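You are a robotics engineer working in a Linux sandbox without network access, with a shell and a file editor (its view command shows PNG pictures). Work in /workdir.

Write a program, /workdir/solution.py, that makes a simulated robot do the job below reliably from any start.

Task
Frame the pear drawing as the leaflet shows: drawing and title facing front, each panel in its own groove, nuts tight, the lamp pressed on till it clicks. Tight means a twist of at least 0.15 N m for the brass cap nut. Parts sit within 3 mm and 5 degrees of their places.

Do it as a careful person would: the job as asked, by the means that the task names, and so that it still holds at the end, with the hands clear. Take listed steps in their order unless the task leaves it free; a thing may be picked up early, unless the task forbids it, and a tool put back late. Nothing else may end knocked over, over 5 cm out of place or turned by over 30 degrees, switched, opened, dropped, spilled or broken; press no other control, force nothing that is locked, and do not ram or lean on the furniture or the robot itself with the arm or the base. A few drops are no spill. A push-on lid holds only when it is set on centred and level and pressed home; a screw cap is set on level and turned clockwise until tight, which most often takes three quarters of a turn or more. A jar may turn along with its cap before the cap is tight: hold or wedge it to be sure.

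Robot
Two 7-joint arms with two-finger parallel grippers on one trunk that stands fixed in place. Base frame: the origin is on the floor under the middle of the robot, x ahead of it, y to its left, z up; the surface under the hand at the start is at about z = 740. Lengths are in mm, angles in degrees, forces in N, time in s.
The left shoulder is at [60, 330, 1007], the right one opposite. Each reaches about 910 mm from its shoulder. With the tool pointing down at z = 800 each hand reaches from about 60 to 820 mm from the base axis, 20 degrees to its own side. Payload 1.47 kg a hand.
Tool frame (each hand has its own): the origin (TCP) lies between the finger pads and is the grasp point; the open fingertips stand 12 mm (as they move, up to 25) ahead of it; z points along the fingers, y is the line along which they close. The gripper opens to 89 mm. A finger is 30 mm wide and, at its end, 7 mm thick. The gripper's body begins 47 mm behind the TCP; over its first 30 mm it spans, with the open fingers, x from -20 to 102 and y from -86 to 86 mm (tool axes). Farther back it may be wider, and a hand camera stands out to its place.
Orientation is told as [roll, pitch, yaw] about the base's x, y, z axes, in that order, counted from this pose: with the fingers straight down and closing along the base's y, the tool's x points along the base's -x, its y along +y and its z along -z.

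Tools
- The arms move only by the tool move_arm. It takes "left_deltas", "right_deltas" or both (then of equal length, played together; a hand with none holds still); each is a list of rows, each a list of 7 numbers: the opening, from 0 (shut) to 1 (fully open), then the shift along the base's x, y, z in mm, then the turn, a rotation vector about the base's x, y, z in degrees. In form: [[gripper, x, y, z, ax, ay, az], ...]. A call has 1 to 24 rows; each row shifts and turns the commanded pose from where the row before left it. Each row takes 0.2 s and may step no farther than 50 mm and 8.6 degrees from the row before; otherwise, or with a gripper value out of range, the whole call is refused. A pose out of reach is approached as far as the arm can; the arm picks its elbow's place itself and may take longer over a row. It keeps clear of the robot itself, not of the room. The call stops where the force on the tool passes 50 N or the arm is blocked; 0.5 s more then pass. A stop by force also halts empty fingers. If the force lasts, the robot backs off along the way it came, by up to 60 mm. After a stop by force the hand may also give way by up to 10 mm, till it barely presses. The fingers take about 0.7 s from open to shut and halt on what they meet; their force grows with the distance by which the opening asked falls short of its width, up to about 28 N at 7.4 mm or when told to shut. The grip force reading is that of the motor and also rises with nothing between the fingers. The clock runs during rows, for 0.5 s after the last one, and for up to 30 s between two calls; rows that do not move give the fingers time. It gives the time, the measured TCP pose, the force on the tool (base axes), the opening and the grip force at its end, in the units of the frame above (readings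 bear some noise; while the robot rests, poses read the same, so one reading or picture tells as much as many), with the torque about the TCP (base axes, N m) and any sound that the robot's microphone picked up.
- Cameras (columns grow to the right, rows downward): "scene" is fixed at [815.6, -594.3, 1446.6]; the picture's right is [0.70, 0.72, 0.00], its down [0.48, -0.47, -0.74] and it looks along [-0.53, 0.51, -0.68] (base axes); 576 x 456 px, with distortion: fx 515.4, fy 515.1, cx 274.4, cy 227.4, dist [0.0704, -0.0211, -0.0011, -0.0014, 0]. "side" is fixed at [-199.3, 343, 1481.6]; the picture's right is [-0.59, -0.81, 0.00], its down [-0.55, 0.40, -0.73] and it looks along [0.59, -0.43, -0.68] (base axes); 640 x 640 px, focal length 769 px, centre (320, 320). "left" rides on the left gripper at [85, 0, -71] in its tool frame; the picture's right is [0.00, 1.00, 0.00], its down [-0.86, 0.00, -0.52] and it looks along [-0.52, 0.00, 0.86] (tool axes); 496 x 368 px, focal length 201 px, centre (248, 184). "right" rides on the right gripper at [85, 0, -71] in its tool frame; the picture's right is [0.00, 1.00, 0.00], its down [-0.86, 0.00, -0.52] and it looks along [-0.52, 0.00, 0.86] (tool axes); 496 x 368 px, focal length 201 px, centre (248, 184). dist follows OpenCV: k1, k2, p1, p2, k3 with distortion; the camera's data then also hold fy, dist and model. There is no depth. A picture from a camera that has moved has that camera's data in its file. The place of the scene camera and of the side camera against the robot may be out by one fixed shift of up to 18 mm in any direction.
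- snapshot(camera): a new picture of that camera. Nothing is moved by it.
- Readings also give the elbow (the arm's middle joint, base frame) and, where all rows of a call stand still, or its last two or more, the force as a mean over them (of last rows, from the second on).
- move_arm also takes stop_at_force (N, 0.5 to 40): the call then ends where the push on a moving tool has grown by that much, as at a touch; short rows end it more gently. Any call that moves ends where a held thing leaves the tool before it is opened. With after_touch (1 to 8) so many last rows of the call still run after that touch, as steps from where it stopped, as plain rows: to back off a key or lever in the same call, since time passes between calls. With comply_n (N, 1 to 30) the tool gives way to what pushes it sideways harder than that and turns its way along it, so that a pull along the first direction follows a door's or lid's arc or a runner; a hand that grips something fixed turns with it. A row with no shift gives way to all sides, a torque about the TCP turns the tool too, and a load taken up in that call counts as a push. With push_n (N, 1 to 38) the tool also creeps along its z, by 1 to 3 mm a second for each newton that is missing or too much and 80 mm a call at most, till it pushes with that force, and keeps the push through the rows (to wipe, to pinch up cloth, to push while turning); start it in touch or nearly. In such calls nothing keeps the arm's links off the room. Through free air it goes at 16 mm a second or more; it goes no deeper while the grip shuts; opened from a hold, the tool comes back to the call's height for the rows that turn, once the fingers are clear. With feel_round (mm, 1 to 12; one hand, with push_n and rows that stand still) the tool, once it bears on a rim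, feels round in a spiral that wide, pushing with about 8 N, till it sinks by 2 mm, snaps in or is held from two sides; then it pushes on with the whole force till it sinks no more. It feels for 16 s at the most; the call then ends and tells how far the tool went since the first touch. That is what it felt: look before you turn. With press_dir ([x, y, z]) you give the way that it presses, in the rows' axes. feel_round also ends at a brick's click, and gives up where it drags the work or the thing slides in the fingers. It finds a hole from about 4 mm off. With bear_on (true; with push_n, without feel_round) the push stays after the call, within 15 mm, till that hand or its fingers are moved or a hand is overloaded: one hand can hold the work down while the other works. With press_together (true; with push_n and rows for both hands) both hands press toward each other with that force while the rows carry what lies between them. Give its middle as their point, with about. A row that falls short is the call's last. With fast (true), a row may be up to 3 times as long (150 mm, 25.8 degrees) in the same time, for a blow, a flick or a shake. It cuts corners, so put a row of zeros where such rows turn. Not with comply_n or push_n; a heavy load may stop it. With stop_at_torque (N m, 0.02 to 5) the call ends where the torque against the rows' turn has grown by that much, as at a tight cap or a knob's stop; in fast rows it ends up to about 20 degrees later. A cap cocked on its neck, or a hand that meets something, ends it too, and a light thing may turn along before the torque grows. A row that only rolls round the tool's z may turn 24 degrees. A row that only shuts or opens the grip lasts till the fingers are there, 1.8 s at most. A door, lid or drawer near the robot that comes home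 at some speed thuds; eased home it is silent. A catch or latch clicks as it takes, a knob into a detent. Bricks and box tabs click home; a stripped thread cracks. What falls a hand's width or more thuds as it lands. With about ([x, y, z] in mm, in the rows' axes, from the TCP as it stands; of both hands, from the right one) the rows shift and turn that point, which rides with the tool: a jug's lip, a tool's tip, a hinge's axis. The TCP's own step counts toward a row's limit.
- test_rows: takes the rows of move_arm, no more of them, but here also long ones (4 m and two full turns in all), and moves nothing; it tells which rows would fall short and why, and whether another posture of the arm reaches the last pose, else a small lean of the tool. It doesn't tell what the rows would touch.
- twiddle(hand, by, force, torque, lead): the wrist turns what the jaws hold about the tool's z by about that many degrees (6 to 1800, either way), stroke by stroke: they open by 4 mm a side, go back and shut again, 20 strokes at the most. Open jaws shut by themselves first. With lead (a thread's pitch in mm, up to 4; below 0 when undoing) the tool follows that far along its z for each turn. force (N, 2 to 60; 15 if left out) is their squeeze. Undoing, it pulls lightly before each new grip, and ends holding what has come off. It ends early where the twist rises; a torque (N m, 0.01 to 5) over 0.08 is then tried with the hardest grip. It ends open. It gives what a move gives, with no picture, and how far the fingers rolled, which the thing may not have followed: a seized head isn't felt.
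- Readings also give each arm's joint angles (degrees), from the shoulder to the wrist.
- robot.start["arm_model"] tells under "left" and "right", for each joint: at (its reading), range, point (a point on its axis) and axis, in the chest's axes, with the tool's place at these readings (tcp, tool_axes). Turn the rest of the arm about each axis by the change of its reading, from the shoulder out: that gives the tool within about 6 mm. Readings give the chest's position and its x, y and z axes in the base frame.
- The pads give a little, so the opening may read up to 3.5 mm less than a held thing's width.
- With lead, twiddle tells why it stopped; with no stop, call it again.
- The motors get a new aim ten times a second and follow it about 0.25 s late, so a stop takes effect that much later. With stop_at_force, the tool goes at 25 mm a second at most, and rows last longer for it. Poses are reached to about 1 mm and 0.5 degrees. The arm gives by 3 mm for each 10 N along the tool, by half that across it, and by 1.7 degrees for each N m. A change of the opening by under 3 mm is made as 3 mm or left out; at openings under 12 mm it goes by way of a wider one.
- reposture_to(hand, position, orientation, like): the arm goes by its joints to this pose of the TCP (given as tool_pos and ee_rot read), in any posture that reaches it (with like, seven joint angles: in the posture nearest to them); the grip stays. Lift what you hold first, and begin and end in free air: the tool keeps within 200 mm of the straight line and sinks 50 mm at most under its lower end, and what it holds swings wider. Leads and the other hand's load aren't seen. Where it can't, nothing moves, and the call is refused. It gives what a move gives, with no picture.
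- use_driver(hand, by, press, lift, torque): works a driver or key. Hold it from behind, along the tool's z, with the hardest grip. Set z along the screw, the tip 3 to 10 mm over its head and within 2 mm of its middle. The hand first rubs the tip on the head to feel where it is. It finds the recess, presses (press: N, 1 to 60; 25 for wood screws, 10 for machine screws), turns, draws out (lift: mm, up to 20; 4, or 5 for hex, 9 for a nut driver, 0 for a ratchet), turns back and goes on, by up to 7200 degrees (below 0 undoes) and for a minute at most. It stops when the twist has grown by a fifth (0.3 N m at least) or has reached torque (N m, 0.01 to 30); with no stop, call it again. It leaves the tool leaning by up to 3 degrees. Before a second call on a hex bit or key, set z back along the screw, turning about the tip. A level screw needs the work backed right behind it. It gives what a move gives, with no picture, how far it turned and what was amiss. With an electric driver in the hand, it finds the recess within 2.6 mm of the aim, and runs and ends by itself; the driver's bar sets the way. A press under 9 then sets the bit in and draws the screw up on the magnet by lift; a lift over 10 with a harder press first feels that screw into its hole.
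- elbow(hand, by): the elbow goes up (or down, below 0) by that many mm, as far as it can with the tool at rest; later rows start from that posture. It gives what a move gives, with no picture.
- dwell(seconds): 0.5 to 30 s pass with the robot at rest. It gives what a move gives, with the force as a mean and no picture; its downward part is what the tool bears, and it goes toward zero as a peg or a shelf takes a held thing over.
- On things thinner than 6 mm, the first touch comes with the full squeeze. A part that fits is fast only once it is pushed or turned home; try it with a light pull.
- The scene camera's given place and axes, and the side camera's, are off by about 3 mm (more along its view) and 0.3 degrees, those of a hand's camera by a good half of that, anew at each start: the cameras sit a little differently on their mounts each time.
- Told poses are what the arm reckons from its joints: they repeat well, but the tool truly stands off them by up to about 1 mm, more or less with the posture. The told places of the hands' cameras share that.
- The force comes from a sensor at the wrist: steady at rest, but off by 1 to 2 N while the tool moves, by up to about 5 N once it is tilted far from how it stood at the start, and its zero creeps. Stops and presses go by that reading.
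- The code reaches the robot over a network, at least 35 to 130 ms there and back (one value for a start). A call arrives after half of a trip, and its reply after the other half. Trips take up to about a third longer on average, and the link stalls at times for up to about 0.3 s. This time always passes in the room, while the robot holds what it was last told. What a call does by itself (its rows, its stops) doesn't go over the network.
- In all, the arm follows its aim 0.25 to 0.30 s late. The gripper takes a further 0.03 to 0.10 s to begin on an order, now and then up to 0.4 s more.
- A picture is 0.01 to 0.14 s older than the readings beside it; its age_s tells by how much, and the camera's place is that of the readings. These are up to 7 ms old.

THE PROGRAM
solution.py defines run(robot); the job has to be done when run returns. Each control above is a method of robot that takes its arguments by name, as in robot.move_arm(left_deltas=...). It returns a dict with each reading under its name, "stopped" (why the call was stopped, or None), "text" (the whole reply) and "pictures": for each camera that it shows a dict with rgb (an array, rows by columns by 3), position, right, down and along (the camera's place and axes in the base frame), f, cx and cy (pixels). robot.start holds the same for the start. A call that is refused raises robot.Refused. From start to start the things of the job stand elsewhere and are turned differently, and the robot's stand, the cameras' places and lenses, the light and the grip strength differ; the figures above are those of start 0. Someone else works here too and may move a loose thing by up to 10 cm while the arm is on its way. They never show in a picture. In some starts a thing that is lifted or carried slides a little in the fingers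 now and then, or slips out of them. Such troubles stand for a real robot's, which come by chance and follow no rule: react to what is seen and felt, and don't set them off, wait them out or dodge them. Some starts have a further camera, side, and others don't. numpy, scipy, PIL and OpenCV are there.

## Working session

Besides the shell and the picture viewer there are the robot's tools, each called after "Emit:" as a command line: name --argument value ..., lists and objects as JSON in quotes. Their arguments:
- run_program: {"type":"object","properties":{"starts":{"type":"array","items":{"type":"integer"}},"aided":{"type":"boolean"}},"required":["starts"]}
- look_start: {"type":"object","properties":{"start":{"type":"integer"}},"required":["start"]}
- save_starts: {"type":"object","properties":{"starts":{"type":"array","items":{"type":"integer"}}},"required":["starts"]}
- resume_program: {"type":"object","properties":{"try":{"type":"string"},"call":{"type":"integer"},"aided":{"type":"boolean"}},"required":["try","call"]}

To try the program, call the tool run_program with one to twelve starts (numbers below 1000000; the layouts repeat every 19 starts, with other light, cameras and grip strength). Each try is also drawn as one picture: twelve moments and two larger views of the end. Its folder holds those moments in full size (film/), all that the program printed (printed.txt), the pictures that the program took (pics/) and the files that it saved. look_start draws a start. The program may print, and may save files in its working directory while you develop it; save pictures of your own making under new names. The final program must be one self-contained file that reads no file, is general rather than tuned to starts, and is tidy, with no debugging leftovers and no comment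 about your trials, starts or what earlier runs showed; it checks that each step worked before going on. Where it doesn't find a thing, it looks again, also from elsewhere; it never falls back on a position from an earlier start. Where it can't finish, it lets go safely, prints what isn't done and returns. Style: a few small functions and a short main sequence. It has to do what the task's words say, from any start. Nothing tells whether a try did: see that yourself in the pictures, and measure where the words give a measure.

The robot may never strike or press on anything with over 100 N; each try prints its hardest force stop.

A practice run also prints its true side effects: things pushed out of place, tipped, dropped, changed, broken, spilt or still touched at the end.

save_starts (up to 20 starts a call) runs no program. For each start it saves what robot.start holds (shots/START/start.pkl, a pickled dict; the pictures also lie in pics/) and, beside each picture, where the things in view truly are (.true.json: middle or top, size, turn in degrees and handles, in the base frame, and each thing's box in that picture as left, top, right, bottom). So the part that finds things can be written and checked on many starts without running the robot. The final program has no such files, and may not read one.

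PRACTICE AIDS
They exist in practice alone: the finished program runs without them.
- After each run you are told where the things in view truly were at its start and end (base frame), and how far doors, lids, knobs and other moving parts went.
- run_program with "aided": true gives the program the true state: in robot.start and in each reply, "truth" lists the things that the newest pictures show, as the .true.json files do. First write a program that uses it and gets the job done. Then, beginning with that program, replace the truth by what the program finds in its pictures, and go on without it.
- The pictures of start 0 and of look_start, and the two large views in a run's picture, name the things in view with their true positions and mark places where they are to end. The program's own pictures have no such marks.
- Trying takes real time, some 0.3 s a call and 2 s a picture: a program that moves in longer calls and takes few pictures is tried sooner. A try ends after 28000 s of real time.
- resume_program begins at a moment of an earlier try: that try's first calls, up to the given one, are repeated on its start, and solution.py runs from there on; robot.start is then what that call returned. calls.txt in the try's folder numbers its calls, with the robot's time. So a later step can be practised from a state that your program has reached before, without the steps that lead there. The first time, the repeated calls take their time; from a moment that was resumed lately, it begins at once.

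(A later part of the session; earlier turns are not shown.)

```bash
cd /workdir && wc -l src/*.py && cat src/h_work.py
```

```text
  221 src/a_geom.py
   90 src/b_kit.py
  310 src/c_vision.py
   97 src/d_arm.py
  184 src/e_hand.py
  153 src/f_scene.py
  183 src/g_plan.py
  265 src/h_work.py
 1503 total


# ---------------------------------------------------------------- measuring a part at its seat

GRIP_PLAY = np.array((3, 0.7, 3, 0.25, 3, 0.25))  # how far a part may be off in the fingers (tool axes)


def foot_doubt(hand, views):
    """How unsure such pictures leave the place of the held part's foot."""
    part, stiffness = hand.load, np.diag(GRIP_PLAY ** -2)
    for view in views:
        points, _, normals = view.edges(part.shape, part.pose, hand.scene.others(part))
        rows = twist_rows(points, view.pull(points, normals), hand.pose)
        stiffness = stiffness + 30 * rows.T @ rows / (len(rows) + 20)
    foot = apply(part.pose, np.array([-Y, Y]) * part.shape.size[1] / 2)
    moves = twist_rows(foot.repeat(3, 0), np.tile(np.diag([1, 1, 0.5]), (2, 1)), hand.pose)
    return np.sqrt(np.trace(moves @ np.linalg.solve(stiffness, moves.T)) / 2)


def watch(hand, path):
    """Brings the other hand's camera to where it best sees the held part, clear of this hand's path; gives its picture."""
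    own, target = hand.snap(), hand.load.pose[:3, 3] + (0.15 * hand.load.shape.size[2] - 15) * Z
    eyes = [apply(pose(target, turn * Z) @ pose(turn=up * Y), -far * X)
            for turn in range(0, 360, 20) for up, far in ((20, 220), (35, 200), (35, 270), (55, 230))]
    costs = []
    for eye in eyes:
        view = copy.copy(own)
        view.told, view.robot_boxes = aimed(eye, target - eye, -Z), hand.body()
        costs.append(600 * foot_doubt(hand, [own, view]))
    return look([hand.other], target, eyes, costs, hand.swept(path))


def measure(plan, views, sigma, frame, guesses):
    """Finds the part, and what it goes into, from some guesses of which the first is likeliest; gives its pose and its seat's."""
    part, shape, scene = plan.part, plan.part.shape, plan.hand.scene
    bases = [thing for thing in scene.fixed() if thing.name in ("plinth", plan.seat.on) and thing is not part]
    blockers = scene.others(part)

    def merit(T):
        moved = norm(apply(T, shape.corners) - apply(guesses[0], shape.corners)).mean()
        return support(shape, T, views, blockers) - 0.08 * ramp(moved, 1, 5)

    fits = [fit([(shape, T, np.where(sigma > 1, sigma, 0.01), frame)], views, blockers, (5, 3, 2), 0.5)[0] for T in guesses]
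    jobs = [(shape, max([guesses[0], *fits], key=merit), np.minimum(sigma, 1.5), frame)]
    jobs += [(base.shape, base.pose, (0.4, 0.4, 0.4, 0.1, 0.1, 3 if base.shape is LAMP_ARM else 0.1), base.pose) for base in bases]
    T, *found = fit(jobs, views, scene.others(part, *bases), (3, 2, 1.5, 1.5), 0.8)
    goals = [F @ inv(base.pose) @ plan.goal for F, base in zip(found, bases) if base.name == plan.seat.on] or [plan.goal]
    return T, pose(np.mean(goals, 0)[:3, 3], goals[0][:3, :3])


def measure_held(plan, cameras):
    """Finds how the part lies in the fingers now, where it can only have slid along the pads; gives the pose of its seat.

    A nut hardly shows between the fingers, and is taken to lie as it was gripped."""
    hand, views = plan.hand, [camera.snap() for camera in cameras]
    shift, turn = gap(pose(), hand.hold @ plan.tool)
    slips = [pose()] + [pose(by * way) for by in (-10, -5, 5, 10) for way in (X, Z)]
    slips += [pose(turn=by * Y) for by in (-16, -10, -6, -3, 3, 6, 10, 16)]
    slips, sigma = [pose(shift * (X + Z), turn * Y) @ slip for slip in slips] + [pose()], GRIP_PLAY
    if plan.part.shape is NUT:
        slips, sigma = [pose()], GRIP_PLAY / 1000
    plan.part.pose, goal = measure(plan, views, sigma, hand.pose, hand.pose @ slips @ inv(plan.tool))
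    hand.hold = inv(hand.pose) @ plan.part.pose
    return goal


def measure_free(plan, cameras):
    """Finds the part after the fingers have let it go; gives the pose of its seat."""
    views, guesses = [camera.snap() for camera in cameras], [raised(plan.goal, height) for height in (0, 3, 6, 10, 15, 20)]
    plan.part.pose, goal = measure(plan, views, np.array((1, 1, 2, 1, 1, 1)), plan.goal, guesses)
    return goal


def standing(part, goal):
    """How high the part stands over its seat, and how far it is astray otherwise."""
    ends = part.shape.middle + np.diag(part.shape.size)[part.shape.size.argmax()] * [[-0.5], [0.5]]
    off = apply(part.pose, ends) - apply(goal, ends)
    return off[:, 2].mean(), norm(off - off[:, 2].mean() * Z).max()


# ---------------------------------------------------------------- picking, seating, pressing, tightening

def shifted(part, T, views, blockers):
    """Whether the pictures rather show the part somewhere else along its length."""
    along = np.eye(3)[part.shape.size.argmax()]
    here, *there = [(edge_hits(part.shape, T @ pose(by * along), views, blockers) - 0.15).sum()
                    for by in (0, *range(-100, -9, 2), *range(10, 101, 2))]
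    return part.shape is not NUT and max(there) > 1.2 * max(0, here) + 6


def sight(hand, part, least):
    """The part's exact pose, if it still lies where it did; at least this share of its edges must show."""
    views, blockers = [hand.snap()], hand.scene.others(part)
    T = fit_one(part.shape, part.pose, [1.2, 1.2, 0.5] + [0.01 if part.shape is NUT else 0.7] * 3, views, blockers)
    if part.name not in PANELS and (support(part.shape, T, views, blockers) < least or shifted(part, T, views, blockers)):
        raise Trouble(f"the {part.name} is no longer where it was")
    return T


def pick(plan):
    """Takes the part up from where it lies."""
    hand, part = plan.hand, plan.part
    grasp = part.pose @ plan.tool
    hand.grip(plan.width + PLAY)
    hand.travel(grasp @ pose(-APPROACH * Z), plan.postures[0], [grasp, raised(grasp, lift_for(part))])
    part.pose = sight(hand, part, 0.3)
    grasp = part.pose @ plan.tool
    hand.move([grasp @ pose(-25 * Z)], step=15)
    if hand.move([grasp], step=5, stop_at_force=8)["stopped"]:
        raise Trouble(f"the fingers met something on their way to the {part.name}")
    hand.grip(0)
    if not max(1, plan.width - 4.5) < hand.width < plan.width + 2:
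        raise Trouble(f"the fingers missed the {part.name}")
    sight(hand, part, 0)
    hand.load, hand.hold, hand.span = part, inv(plan.tool), plan.width
    lifted = raised(hand.pose, lift_for(part))
    if hand.move([raised(hand.pose, 30)], step=5, stop_at_force=20)["stopped"]:
        raise Trouble(f"the {part.name} doesn't come free")
    hand.move([lifted])


def lifted_clear(part, level):
    """The part's pose, raised till none of it is below the level."""
    return raised(part.pose, max(0, level - apply(part.pose, part.shape.corners)[:, 2].min()))


def line_up(plan, cameras):
    """Holds the part square and close over its rim, where large errors are put right higher up; gives the pose of its seat."""
    hand, part, seat = plan.hand, plan.part, plan.seat
    for _ in range(6):
        goal = measure_held(plan, cameras)
        over, high = raised(goal, seat.depth + 6), raised(goal, seat.depth + seat.hover)
        shift, turn = gap(part.pose, over)
        if norm(shift) < 3.5 and norm(turn) < 0.7:
            break
        far = norm(shift[:2]) > 3 or norm(turn) > 2
        if far and seat in SEATS and norm(gap(pose(), hand.hold @ plan.tool)[1]) > 25:
            raise Trouble(f"the {part.name} has turned too far in the fingers")
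        level = apply(high, part.shape.corners)[:, 2].min()
        hand.carry([lifted_clear(part, level), high] if far else [over], step=5, stop_at_force=8)
    return goal


def dip(plan, aim, height):
    """Shifts the held part over the aim and lowers it slowly to that height, or till it meets something."""
    hand, foot = plan.hand, plan.part.pose[:3, 3]
    heights = np.linspace(plan.seat.depth + 3, height, 12)
    hand.move([pose(aim + h * Z - foot) @ hand.pose for h in heights], step=4, stop_at_force=plan.seat.push)


def insert(plan, cameras):
    """Brings the held part down into its seat; where it meets a rim, it is lifted, lined up anew and tried a little aside."""
    hand, part, seat = plan.hand, plan.part, plan.seat
    entry = max(seat.depth - 10, seat.gap - 3)
    if part.name in PANELS:
        hand.carry([raised(plan.goal, seat.depth + seat.hover)], step=5, stop_at_force=8)
    for attempt in range(14):
        aside = pose(turn=137.5 * attempt * Z)[:3, 0] * 0.6 * np.sqrt(max(0, attempt - 1))
        dip(plan, line_up(plan, cameras)[:3, 3] + aside, entry)
        goal = measure_held(plan, cameras)
        height, astray = standing(part, goal)
        if seat is REST or height < (max(entry, seat.gap) + seat.depth) / 2 and astray < 3.5:
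            if entry > seat.gap - 3:
                hand.move([pose(aside / 2) @ raised(goal, seat.gap - 3) @ inv(hand.hold)], step=4, stop_at_force=10)
            return goal
        hand.carry([lifted_clear(part, goal[2, 3] + seat.depth + 6)], step=10)
    raise Trouble(f"the {part.name} doesn't go into its seat")


def press(hands, plan, goal, height):
    """Presses the part home from that height with shut fingertips, no harder than it needs."""
    part, top = plan.part, apply(goal, plan.seat.top)
    tools = np.array([pose(top, turn * Z) @ pose(turn=(0, 180 + lean, 0)) @ pose((-15 * np.sign(lean), 0, -fingertip(0)))
                      for turn in range(0, 360, 30) for lean in (0, -15, 15, -30, 30, -45, 45)])
    options = []
    for hand in hands:
        q, free = hand.postures(np.stack([raised(tools, height + 15), raised(tools, 8)], 1), hand_boxes(0), hand.obstacles(part))
        cost = norm(q - hand.q) + 10 * angle(tools[:, :3, 2], -Z) + 5 * (ROOM - free)
        options += [(cost[k], hand, tools[k], q[k]) for k in np.flatnonzero(free > 5)]
    if not options:
        raise Trouble(f"no hand can press the {part.name}")
    _, hand, tool, q = min(options, key=lambda option: option[0])
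    hand.grip(0)
    hand.travel(raised(tool, height + 15), q, [tool])
    for force in (6, 14, 22, 30, 38):
        touched = hand.move([raised(tool, -6 - force / 2)], step=2, stop_at_force=force)["stopped"]
        height = hand.pose[2, 3] - tool[2, 3]
        home = hand.scene.clicked if part.shape is LAMP else touched and height < 1.5
        hand.move([raised(tool, max(0, height) + (40 if home or force == 38 else 8))])
        if home:
            return
    raise Trouble(f"the {part.name} doesn't go home")


def tighten(hand):
    """Screws the nut in the fingers down till it is tight."""
    hand.other.park()
    hand.load, rolled = None, 0
    for _ in range(5):
        reply = hand.call("twiddle", hand=hand.side, by=1800, torque=0.25, lead=1)
        rolled += reply["fingers rolled"]
        if reply["stopped"]:
            break
    return "torque" in str(reply["stopped"]) and rolled > 1400


def place(hands, plan):
    """Brings the held part to its seat or rest, lets go, and sees to it that it is home."""
    hand, part, seat = plan.hand, plan.part, plan.seat
    over, down = [raised(plan.goal, height) @ inv(hand.hold) for height in (seat.depth + seat.hover, seat.gap)]
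    away = down @ pose(-APPROACH * Z)
    hand.travel(pose(14 * (part.name in PANELS) * (hand.arm.outward * Y + Z)) @ over, plan.postures[-1], [down, away])
    hand.other.backdrop = watch(hand, [over, (over + down) / 2, down, away])
    cameras, hand.scene.clicked = hands if hand.other.backdrop else [hand], False
    goal = insert(plan, cameras)
    height = standing(part, goal)[0]
    tight = part.shape is NUT and seat in SEATS and tighten(hand)
    hand.load = None
    hand.grip(plan.width + PLAY)
    hand.move([hand.pose @ pose(-APPROACH * Z)], step=12)
    if seat not in SEATS:
        measure_free(plan, cameras)
        return
    if part.shape is NUT:
        if not tight:
            raise Trouble("the nut doesn't get tight")
    elif seat.gap or height > 1.5 or max(standing(part, measure_free(plan, cameras))) > 1.8:
        press(hands, plan, goal, max(height, standing(part, goal)[0]))
    part.pose, part.seat = plan.goal, seat


def clear_out(hands):
    """Takes the hands out from among the things; what they hold is put down."""
    for hand in hands:
        if not hand.load and not hand.opening and hand.width > 1:
            hand.grip(hand.width + PLAY)
        for _ in range(6):
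            if hand.scene.known and separation(hand.pose @ hand.carried()[None], hand.obstacles())[0] < 12:
                hand.move([raised(hand.pose, 30) if hand.load else hand.pose @ pose(-30 * Z)], step=10)
        if hand.load:
            plan = rest_plan(hands, hand.load, hand)
            if not plan:
                raise Trouble(f"there is no place to put the {hand.load.name} down")
            place(hands, plan)


def run(robot):
    scene = Scene()
    hands = [Hand(robot, side, scene) for side in ("left", "right")]
    hands[0].other, hands[1].other = hands[1], hands[0]
    for tries_left in range(11, -1, -1):
        try:
            clear_out(hands)
            if tries_left > 1 and scene.empty():
                survey(hands)
            while tries_left > 1 and scene.empty():
                plan = next_plan(hands, scene.empty()[0].name)
                pick(plan)
                place(hands, plan)
            for hand in hands:
                hand.park()
            break
        except (Trouble, robot.Refused) as trouble:
            print(f"Trouble: {trouble}")
    print("Not done: " + ", ".join(seat.name for seat in scene.empty()) if scene.empty() else "The drawing is framed.")
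```

```bash
cd /workdir && cat src/g_plan.py src/b_kit.py
```

```text
# ---------------------------------------------------------------- choosing grasps

PLAY = 12  # how much wider than a part the fingers come to it
APPROACH = 60  # how far back along the fingers that way begins
PAD = np.array([(x, 0, z) for x in range(-14, 15, 2) for z in range(-35, 0, 2)])
REST, RACK = Seat("rest", (0, 0, 0), 0, "table", gap=1), Seat("rack", (0, 0, 0), 26, "table", gap=8)
WORK_ROOM = box(130, 330, (0, 300))  # round the plinth; nothing is put down there


@dataclass
class Plan:
    """How a part gets from where it lies to a seat or a rest."""
    cost: float
    hand: Hand
    part: Thing
    tool: np.ndarray  # in the part's frame
    width: float
    seat: Seat
    goal: np.ndarray
    postures: list  # to come to the part in, and to hover over the goal in


def fingertip_poses(half, across):
    """Poses of the fingertips' middle that straddle a box: from all round, at several places and depths."""
    poses = []
    for turn, y in itertools.product(range(0, 360, 5 if half @ across > 25 else 15), (across, -across)):
        T = pose(turn=turn * across) @ aimed((0, 0, 0), np.roll(across, 1), y)
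        extent = np.abs(T[:3, 0]) @ half
        for x in np.linspace(-1, 1, 9) * max(0.8 * extent, 12):
            near = np.clip(x, -0.9 * extent, 0.9 * extent)
            entry = 400 * first_hit(apply(T, (near, 0, -200)), apply(T, [(near, 0, 200)]), [np.diag([*half, 1])])[0] - 200
            poses += [T @ pose((x, 0, entry + depth)) for depth in (5, 8, 11, 13, 16, 20, 26, 34)]
    return np.array(poses)


@functools.cache
def grasps(shape):
    """For each way across a shape: its width, tool poses in the shape's frame, and how poorly each holds."""
    half = np.diag(shape.boxes[0])[:3]
    if shape is NUT:
        tips = np.array([pose(3 * Z, turn * Z) @ aimed((0, 0, 0), -Z, Y) for turn in range(0, 360, 30)])
        return [(2 * half[0], tips @ pose(-fingertip(2 * half[0]) * Z), np.zeros(len(tips)))]
    ways = []
    for across in np.eye(3)[:2][half[:2] < 33]:
        width, tips = 2 * half @ across, pose(shape.middle) @ fingertip_poses(half, across)
        pads = apply(tips, PAD)
        on = (np.abs(pads - shape.middle) < half - 1.5 * (half > 5)).all(-1)
        area, contact = 4.0 * on.sum(1) + 1, (pads * on[..., None]).sum(1) / (on.sum(1)[:, None] + 1e-9)
        poorness = 200 / np.sqrt(area) + (norm(contact[:, :2]) / 10) ** 2 + (norm(contact - shape.middle) / 25) ** 2
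        tools = tips @ pose(-fingertip(width) * Z)
        ok = (area > 20) & (hand_room(tools, width, [], shape.boxes) > 3)
        ways.append((width, tools[ok], poorness[ok]))
    return ways


def hand_room(tools, width, rises, obstacles):
    """How free the hand is as it comes open to each tool pose, and shut at these heights over it."""
    room = np.full(len(tools), 10.0)
    stations = [(tools @ pose(-back * Z), width + PLAY) for back in (0, 20, 45)] + [(raised(tools, rise), width) for rise in rises]
    for poses, opening in stations:
        k = np.flatnonzero(room > 0)
        room[k] = np.minimum(room[k], separation(poses[k, None] @ hand_boxes(opening), obstacles, 10))
    return room


def end_cost(tools, width, rise, obstacles):
    """What it costs to hold a part with these tool poses at one end of its way: for the tool's lean and for lack of room."""
    lean = angle(tools[:, :3, 2], -Z)
    k = np.flatnonzero(lean < 95)
    room = np.zeros(len(tools))
    room[k] = hand_room(tools[k], width, np.linspace(0, rise, 2 + int(rise // 50)), obstacles)
    return np.where(room > 1.2, (lean / 30) ** 2 + 10 / np.maximum(room, 1), np.inf)


def arm_cost(hand, paths, obstacles):
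    """The postures in which to begin the paths, and what they cost for lack of room and for a strained wrist."""
    q, free = hand.postures(paths, NO_BOXES, obstacles)
    strain = np.abs(q[:, 2]) / 40 + 3 * (q[:, 6] / 150) ** 4 + 2 * (q[:, 4] / 120) ** 2 + 8 * np.exp(-(q[:, 5] / 15) ** 2)
    return q, np.where(free > 6, ((ROOM - free) / 6) ** 2 + strain, np.inf)


def shortlist(tools, cost):
    """Of the tool poses that aren't much dearer than the cheapest, the best two of those that are turned alike."""
    order, kinds = np.argsort(cost), {}
    for k in order[cost[order] < cost.min(initial=1e9) + 25]:
        kinds.setdefault((tools[k, :3, :3].round(2) + 0).tobytes(), []).append(k)
    return np.array([k for kind in kinds.values() for k in kind[:2]], int)


def lift_for(part):
    return 165 if part.name in PANELS else 45


def best_plan(hands, part, start, places, ways=None):
    """The cheapest plan from the start (None: it is held already) to one of the places, each a seat and a pose."""
    obstacles, plans = hands[0].obstacles(part), [None]
    for width, tools, poorness in ways or grasps(part.shape):
        at_start = poorness + (0 if start is None else end_cost(start @ tools, width, lift_for(part), obstacles))
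        tools, at_start = tools[np.isfinite(at_start)], at_start[np.isfinite(at_start)]
        for seat, goal in places:
            down, rise = raised(goal, seat.gap), seat.depth + seat.hover - seat.gap
            cost = at_start + end_cost(down @ tools, width, rise, obstacles)
            k = shortlist(tools, cost)
            ends = [(raised(down @ tools[k], rise), down @ tools[k], down @ tools[k] @ pose(-APPROACH * Z))]
            if start is not None:
                ends.insert(0, (start @ tools[k] @ pose(-APPROACH * Z), start @ tools[k], raised(start @ tools[k], lift_for(part))))
            for hand in hands if len(k) else ():
                postures, costs = zip(*[arm_cost(hand, np.stack(end, 1), obstacles) for end in ends])
                total = cost[k] + sum(costs) + norm(postures[0] - postures[-1]) / 100
                j = total.argmin()
                plans.append(Plan(total[j], hand, part, tools[k[j]], width, seat, goal, [q[j] for q in postures]))
    return cheapest(plans)


def cheapest(plans):
    return min((plan for plan in plans if plan and np.isfinite(plan.cost)), key=lambda plan: plan.cost, default=None)


def places_for(scene, name):
    """The empty seats for a part of this name, with each pose in which it fits there."""
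    return [(seat, goal) for seat in scene.empty() if seat.name == name for goal in seat.poses(scene.board)]


def rests(scene, part):
    """Some free places where the part could be put down."""
    shape, lies = part.shape, [pose(turn=90 * X), pose(turn=-90 * X)] if part.shape is POST else [pose()]
    spots = RANDOM.uniform((-190, -540, 0), (330, 540, 0), (3000, 3))
    poses = np.array([scene.board @ pose(spot, RANDOM.integers(24) * 15 * Z) @ lies[k % len(lies)] @ pose(-shape.middle)
                      for k, spot in enumerate(spots)])
    corners = apply(poses, shape.corners)
    floors = scene.floor(corners.reshape(-1, 3)).reshape(len(poses), -1)
    poses[:, 2, 3] += floors[:, 0] - corners[..., 2].min(1)
    room = separation(poses[:, None] @ shape.boxes, np.vstack([scene.others(part), [scene.board @ WORK_ROOM]]), 45)
    ok = (room > 22) & (np.ptp(floors, axis=1) == 0) & (apply(inv(scene.board), corners)[..., 0].min(1) > -205)
    handiness = room - 0.1 * norm(apply(poses, [shape.middle])[:, 0, :2] - (440, 0)) + RANDOM.normal(0, 8, len(poses))
    return poses[ok][np.argsort(-handiness[ok])[:36 if shape is POST else 20]]


def rest_plan(hands, part, holder=None):
    """A plan to put the part down where it can best be taken on to its seat; the holder may have it in hand already."""
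    scene, plans = hands[0].scene, []
    ways = holder and [(holder.span, inv(holder.hold)[None], np.zeros(1))]
    places = [(RACK, scene.rack[part.name])] if part.name in PANELS else [(REST, rest) for rest in rests(scene, part)]
    for seat, rest in places:
        plan = best_plan([holder] if holder else hands, part, None if holder else part.pose, [(seat, rest)], ways)
        if plan:
            onward = best_plan(hands, part, rest, places_for(scene, part.name))
            plan.cost += onward.cost if onward else 200
            plans.append(plan)
    return cheapest(plans)


def in_the_way(scene, part, at, rise):
    """The loose things that the part meets as it rises from a pose."""
    boxes = np.array([raised(at, height) for height in np.linspace(0, rise, 6)])[:, None] @ part.shape.boxes
    gaps = [(thing, separation(boxes, thing.boxes)) for thing in scene.loose() if thing is not part]
    return [thing for thing, gap in gaps if gap.min() < (min(gap[0], 0) - 4 if at is part.pose else 3)]


def next_plan(hands, name):
    """A plan to seat a part of this name, or first to move something out of the way or to a handier place."""
    scene = hands[0].scene
    parts = [part for part in scene.loose() if part.name == name]
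    if not parts:
        raise Trouble(f"the {name} is not in sight")
    plans, hindrances = [], []
    for part, seat in itertools.product(parts, [seat for seat in scene.empty() if seat.name == name]):
        on_top = in_the_way(scene, part, part.pose, lift_for(part))
        on_seat = in_the_way(scene, part, seat.poses(scene.board)[0], seat.depth + seat.hover)
        hindrances += on_top + on_seat
        if not on_top + on_seat:
            plans.append(best_plan(hands, part, part.pose, [(seat, goal) for goal in seat.poses(scene.board)]))
    plans = list(filter(None, plans))
    if plans:
        return min(plans, key=lambda plan: 1.1 * plan.cost + min(
            [60] + [twin.cost for twin in plans if twin.part is not plan.part and twin.seat is not plan.seat]))
    neighbours = [thing for thing in scene.loose() if separation(thing.boxes[None], boxes_of(parts))[0] < 30]
    for thing in dict.fromkeys(hindrances + parts + neighbours):
        if not in_the_way(scene, thing, thing.pose, lift_for(thing)) and (plan := rest_plan(hands, thing)):
            return plan
    raise Trouble(f"no hand can take the {name}")


# ---------------------------------------------------------------- the kit's shapes

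WALNUT, BRASS, PAPER, BLUE, BROWN, GREEN = range(6)

# The plinth's frame (middle of its underside, x toward the back) is the frame of the whole board.
DOWELS = [turned(5, y, [(4, 22), (4, 31)]) for y in (-60, 60)]
PLINTH = Shape([box(90, 270, (0, 22))], rim(span(5, 28), span(106, 14), 22) + rim(span(5, 28), span(-106, 14), 22)
               + rim(span(-31, 4), 61, 22), DOWELS, [WALNUT, BRASS, BRASS])
MAT = Shape([box((-185, 115), 800, (-6, 0))], spacing=6)
TABLE = box((-500, 700), 1800, (-100, -6))
WALLS = np.array([box(3000, (-800, -685), (0, 1500)), box((585, 700), 3000, (0, 1500)), box((100, 700), (700, 1200), (0, 250))])
RACK_SLOTS = (70, 25, -20, -65)
HOLDERS = Shape([box((-76, 81), span(285, 140), (0, 30)), box(span(-140, 20), span(290, 80), (0, 12)),
                 box(span(65, 49), span(-245, 116), (0, 19)), box(span(75, 28), span(-355, 28), (0, 30))])
LEAFLET = Shape([pose((-96, 0, 4), (0, 30, 0)) @ box((0, 2), 420, (0, 296)), box(194, 420, (0, 3))],
                colours=PAPER, spacing=8)

SHORT_RAIL = Shape([box(40, 189, (0, 16))], loop(circle(0, 60, 16, 4.3, 8)) + loop(circle(0, -60, 16, 4.3, 8)))
LONG_RAIL = Shape([box(40, 248, (0, 16)), box(18, 18, (16, 42))],
                  loop(circle(0, 106, 16, 3.2, 8)) + loop(circle(0, -106, 16, 3.2, 8)), colours=[WALNUT, BRASS])
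# A post stands on its tenon, with its grooves toward +y.
GROOVES = (11.25, 3.75, -3.75, -11.25)
POST = Shape([box(40, 22, (14, 179)), box(27.4, 13.4, (0, 14))], rounds=[turned(0, 0, [(2.5, 179), (2.5, 206)])],
             colours=[WALNUT, WALNUT, BRASS])
PANEL, PANE = [Shape([box(3, 200, (0, 148))], clear=clear) for clear in (False, True)]
DOME = [(11.8, 12), (8, 17), (3, 19.8)]
NUT = Shape([], rounds=[turned(0, 0, [(10, 0), (11.8, 11)] + DOME), turned(0, 0, DOME)], colours=BRASS, spacing=1.5)
LAMP_ARM = Shape([box((-45, 6), 12, (37, 49)), box(8, 8, (0, 37)), box(span(-39, 6), 6, (49, 57))], colours=BRASS, spacing=1.5)
LAMP = Shape([box(22, 110, (0, 16))], colours=BRASS, spacing=2)
TITLE = Shape([box(3, 60, (0, 26))], colours=BRASS, spacing=1.5)

PANELS = ("backing board", "pear drawing", "window mount", "clear pane")
PARTS = [("short rail", SHORT_RAIL), ("post", POST), ("post", POST), ("long rail", LONG_RAIL), ("nut", NUT), ("nut", NUT),
         ("lamp arm", LAMP_ARM), ("lamp", LAMP), ("title", TITLE)] + list(zip(PANELS, (PANEL, PANEL, PANEL, PANE)))
HOMES = {"lamp arm": pose((75, -355, 3)), "title": pose((-140, 290, 4))}


@dataclass(eq=False)
class Seat:
    """Where a part goes, in the plinth's frame."""
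    name: str
    at: tuple
    depth: float  # how far the part goes in from where it would first meet a rim
    on: str  # what it goes into
    turns: tuple = (0,)  # the turns about z at which it fits
    gap: float = 0  # how far above the seat the fingers let go
    top: tuple = (0, 0, 0)  # where it is pressed, in its own frame
    hover: float = 25  # how far over the rim it is brought
    push: float = 10  # how hard it may meet a rim without turning in the fingers (N)

    def poses(self, plinth):
        return [plinth @ pose(self.at, turn * Z) for turn in self.turns]


# In the leaflet's order.
SEATS = [Seat("short rail", (5, 0, 22), 10, "plinth", (0, 180), top=(0, 0, 16)),
         *[Seat("post", (5, y, 8), 16, "plinth", (turn,), top=(0, 0, 206)) for y, turn in ((-106.4, 0), (106.4, 180))],
         *[Seat(name, (5 + x, 0, 38), 149, "post", gap=20, top=(0, 0, 148), hover=36, push=5) for name, x in zip(PANELS, GROOVES)],
         Seat("long rail", (5, 0, 187), 27, "post", (0, 180), top=(0, 0, 42)),
         *[Seat("nut", (5, y, 203), 11, "post", tuple(range(0, 360, 30)), gap=6, push=4) for y in (-106, 106)],
         Seat("lamp arm", (5, 0, 203), 26, "long rail", top=(0, 0, 49)),
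         Seat("lamp", (-34, 0, 252), 8, "lamp arm", (0, 180), gap=5, top=(0, 0, 16)),
         Seat("title", (-31, 0, 14), 8, "plinth", top=(0, 0, 26), push=4)]


# ---------------------------------------------------------------- the hand's shape (tool frame)

FULL_OPENING = 88.7
CAMERA = aimed((85, 0, -71), (-0.515, 0, 0.857), (-0.857, 0, -0.515))
CAMERA_BOXES = np.array([box((68, 110), 36, (-112, -62)), box((36, 72), 18, (-140, -96))])


def fingertip(width):
    """How far the fingertips stand ahead of the TCP."""
    return np.sqrt(55 ** 2 - (width / 2 - 9) ** 2) - 30


def gripper_boxes(width):
    w, tip = width / 2, fingertip(width)
    finger = [box(30, (w, w + 7), (tip - 38, tip)), box(18, (w + 7, w + 12), (tip - 38, tip - 7)),
              box(34, (w + 2, w + 23), (tip - 54, tip - 36)), box(30, (w + 5, w + 34), (tip - 68, tip - 52)),
              box(24, (w + 10, w / 2 + 64), (-92, tip - 66))]
    body = [box(54, 104, (-90, -47)), box(76, 104, (-150, -90)), box((-58, -30), 34, (-130, -88))]
    return np.concatenate([finger, np.diag([1, -1, 1, 1]) @ finger, body])


def hand_boxes(width):
    return np.concatenate([gripper_boxes(width), CAMERA_BOXES])
```

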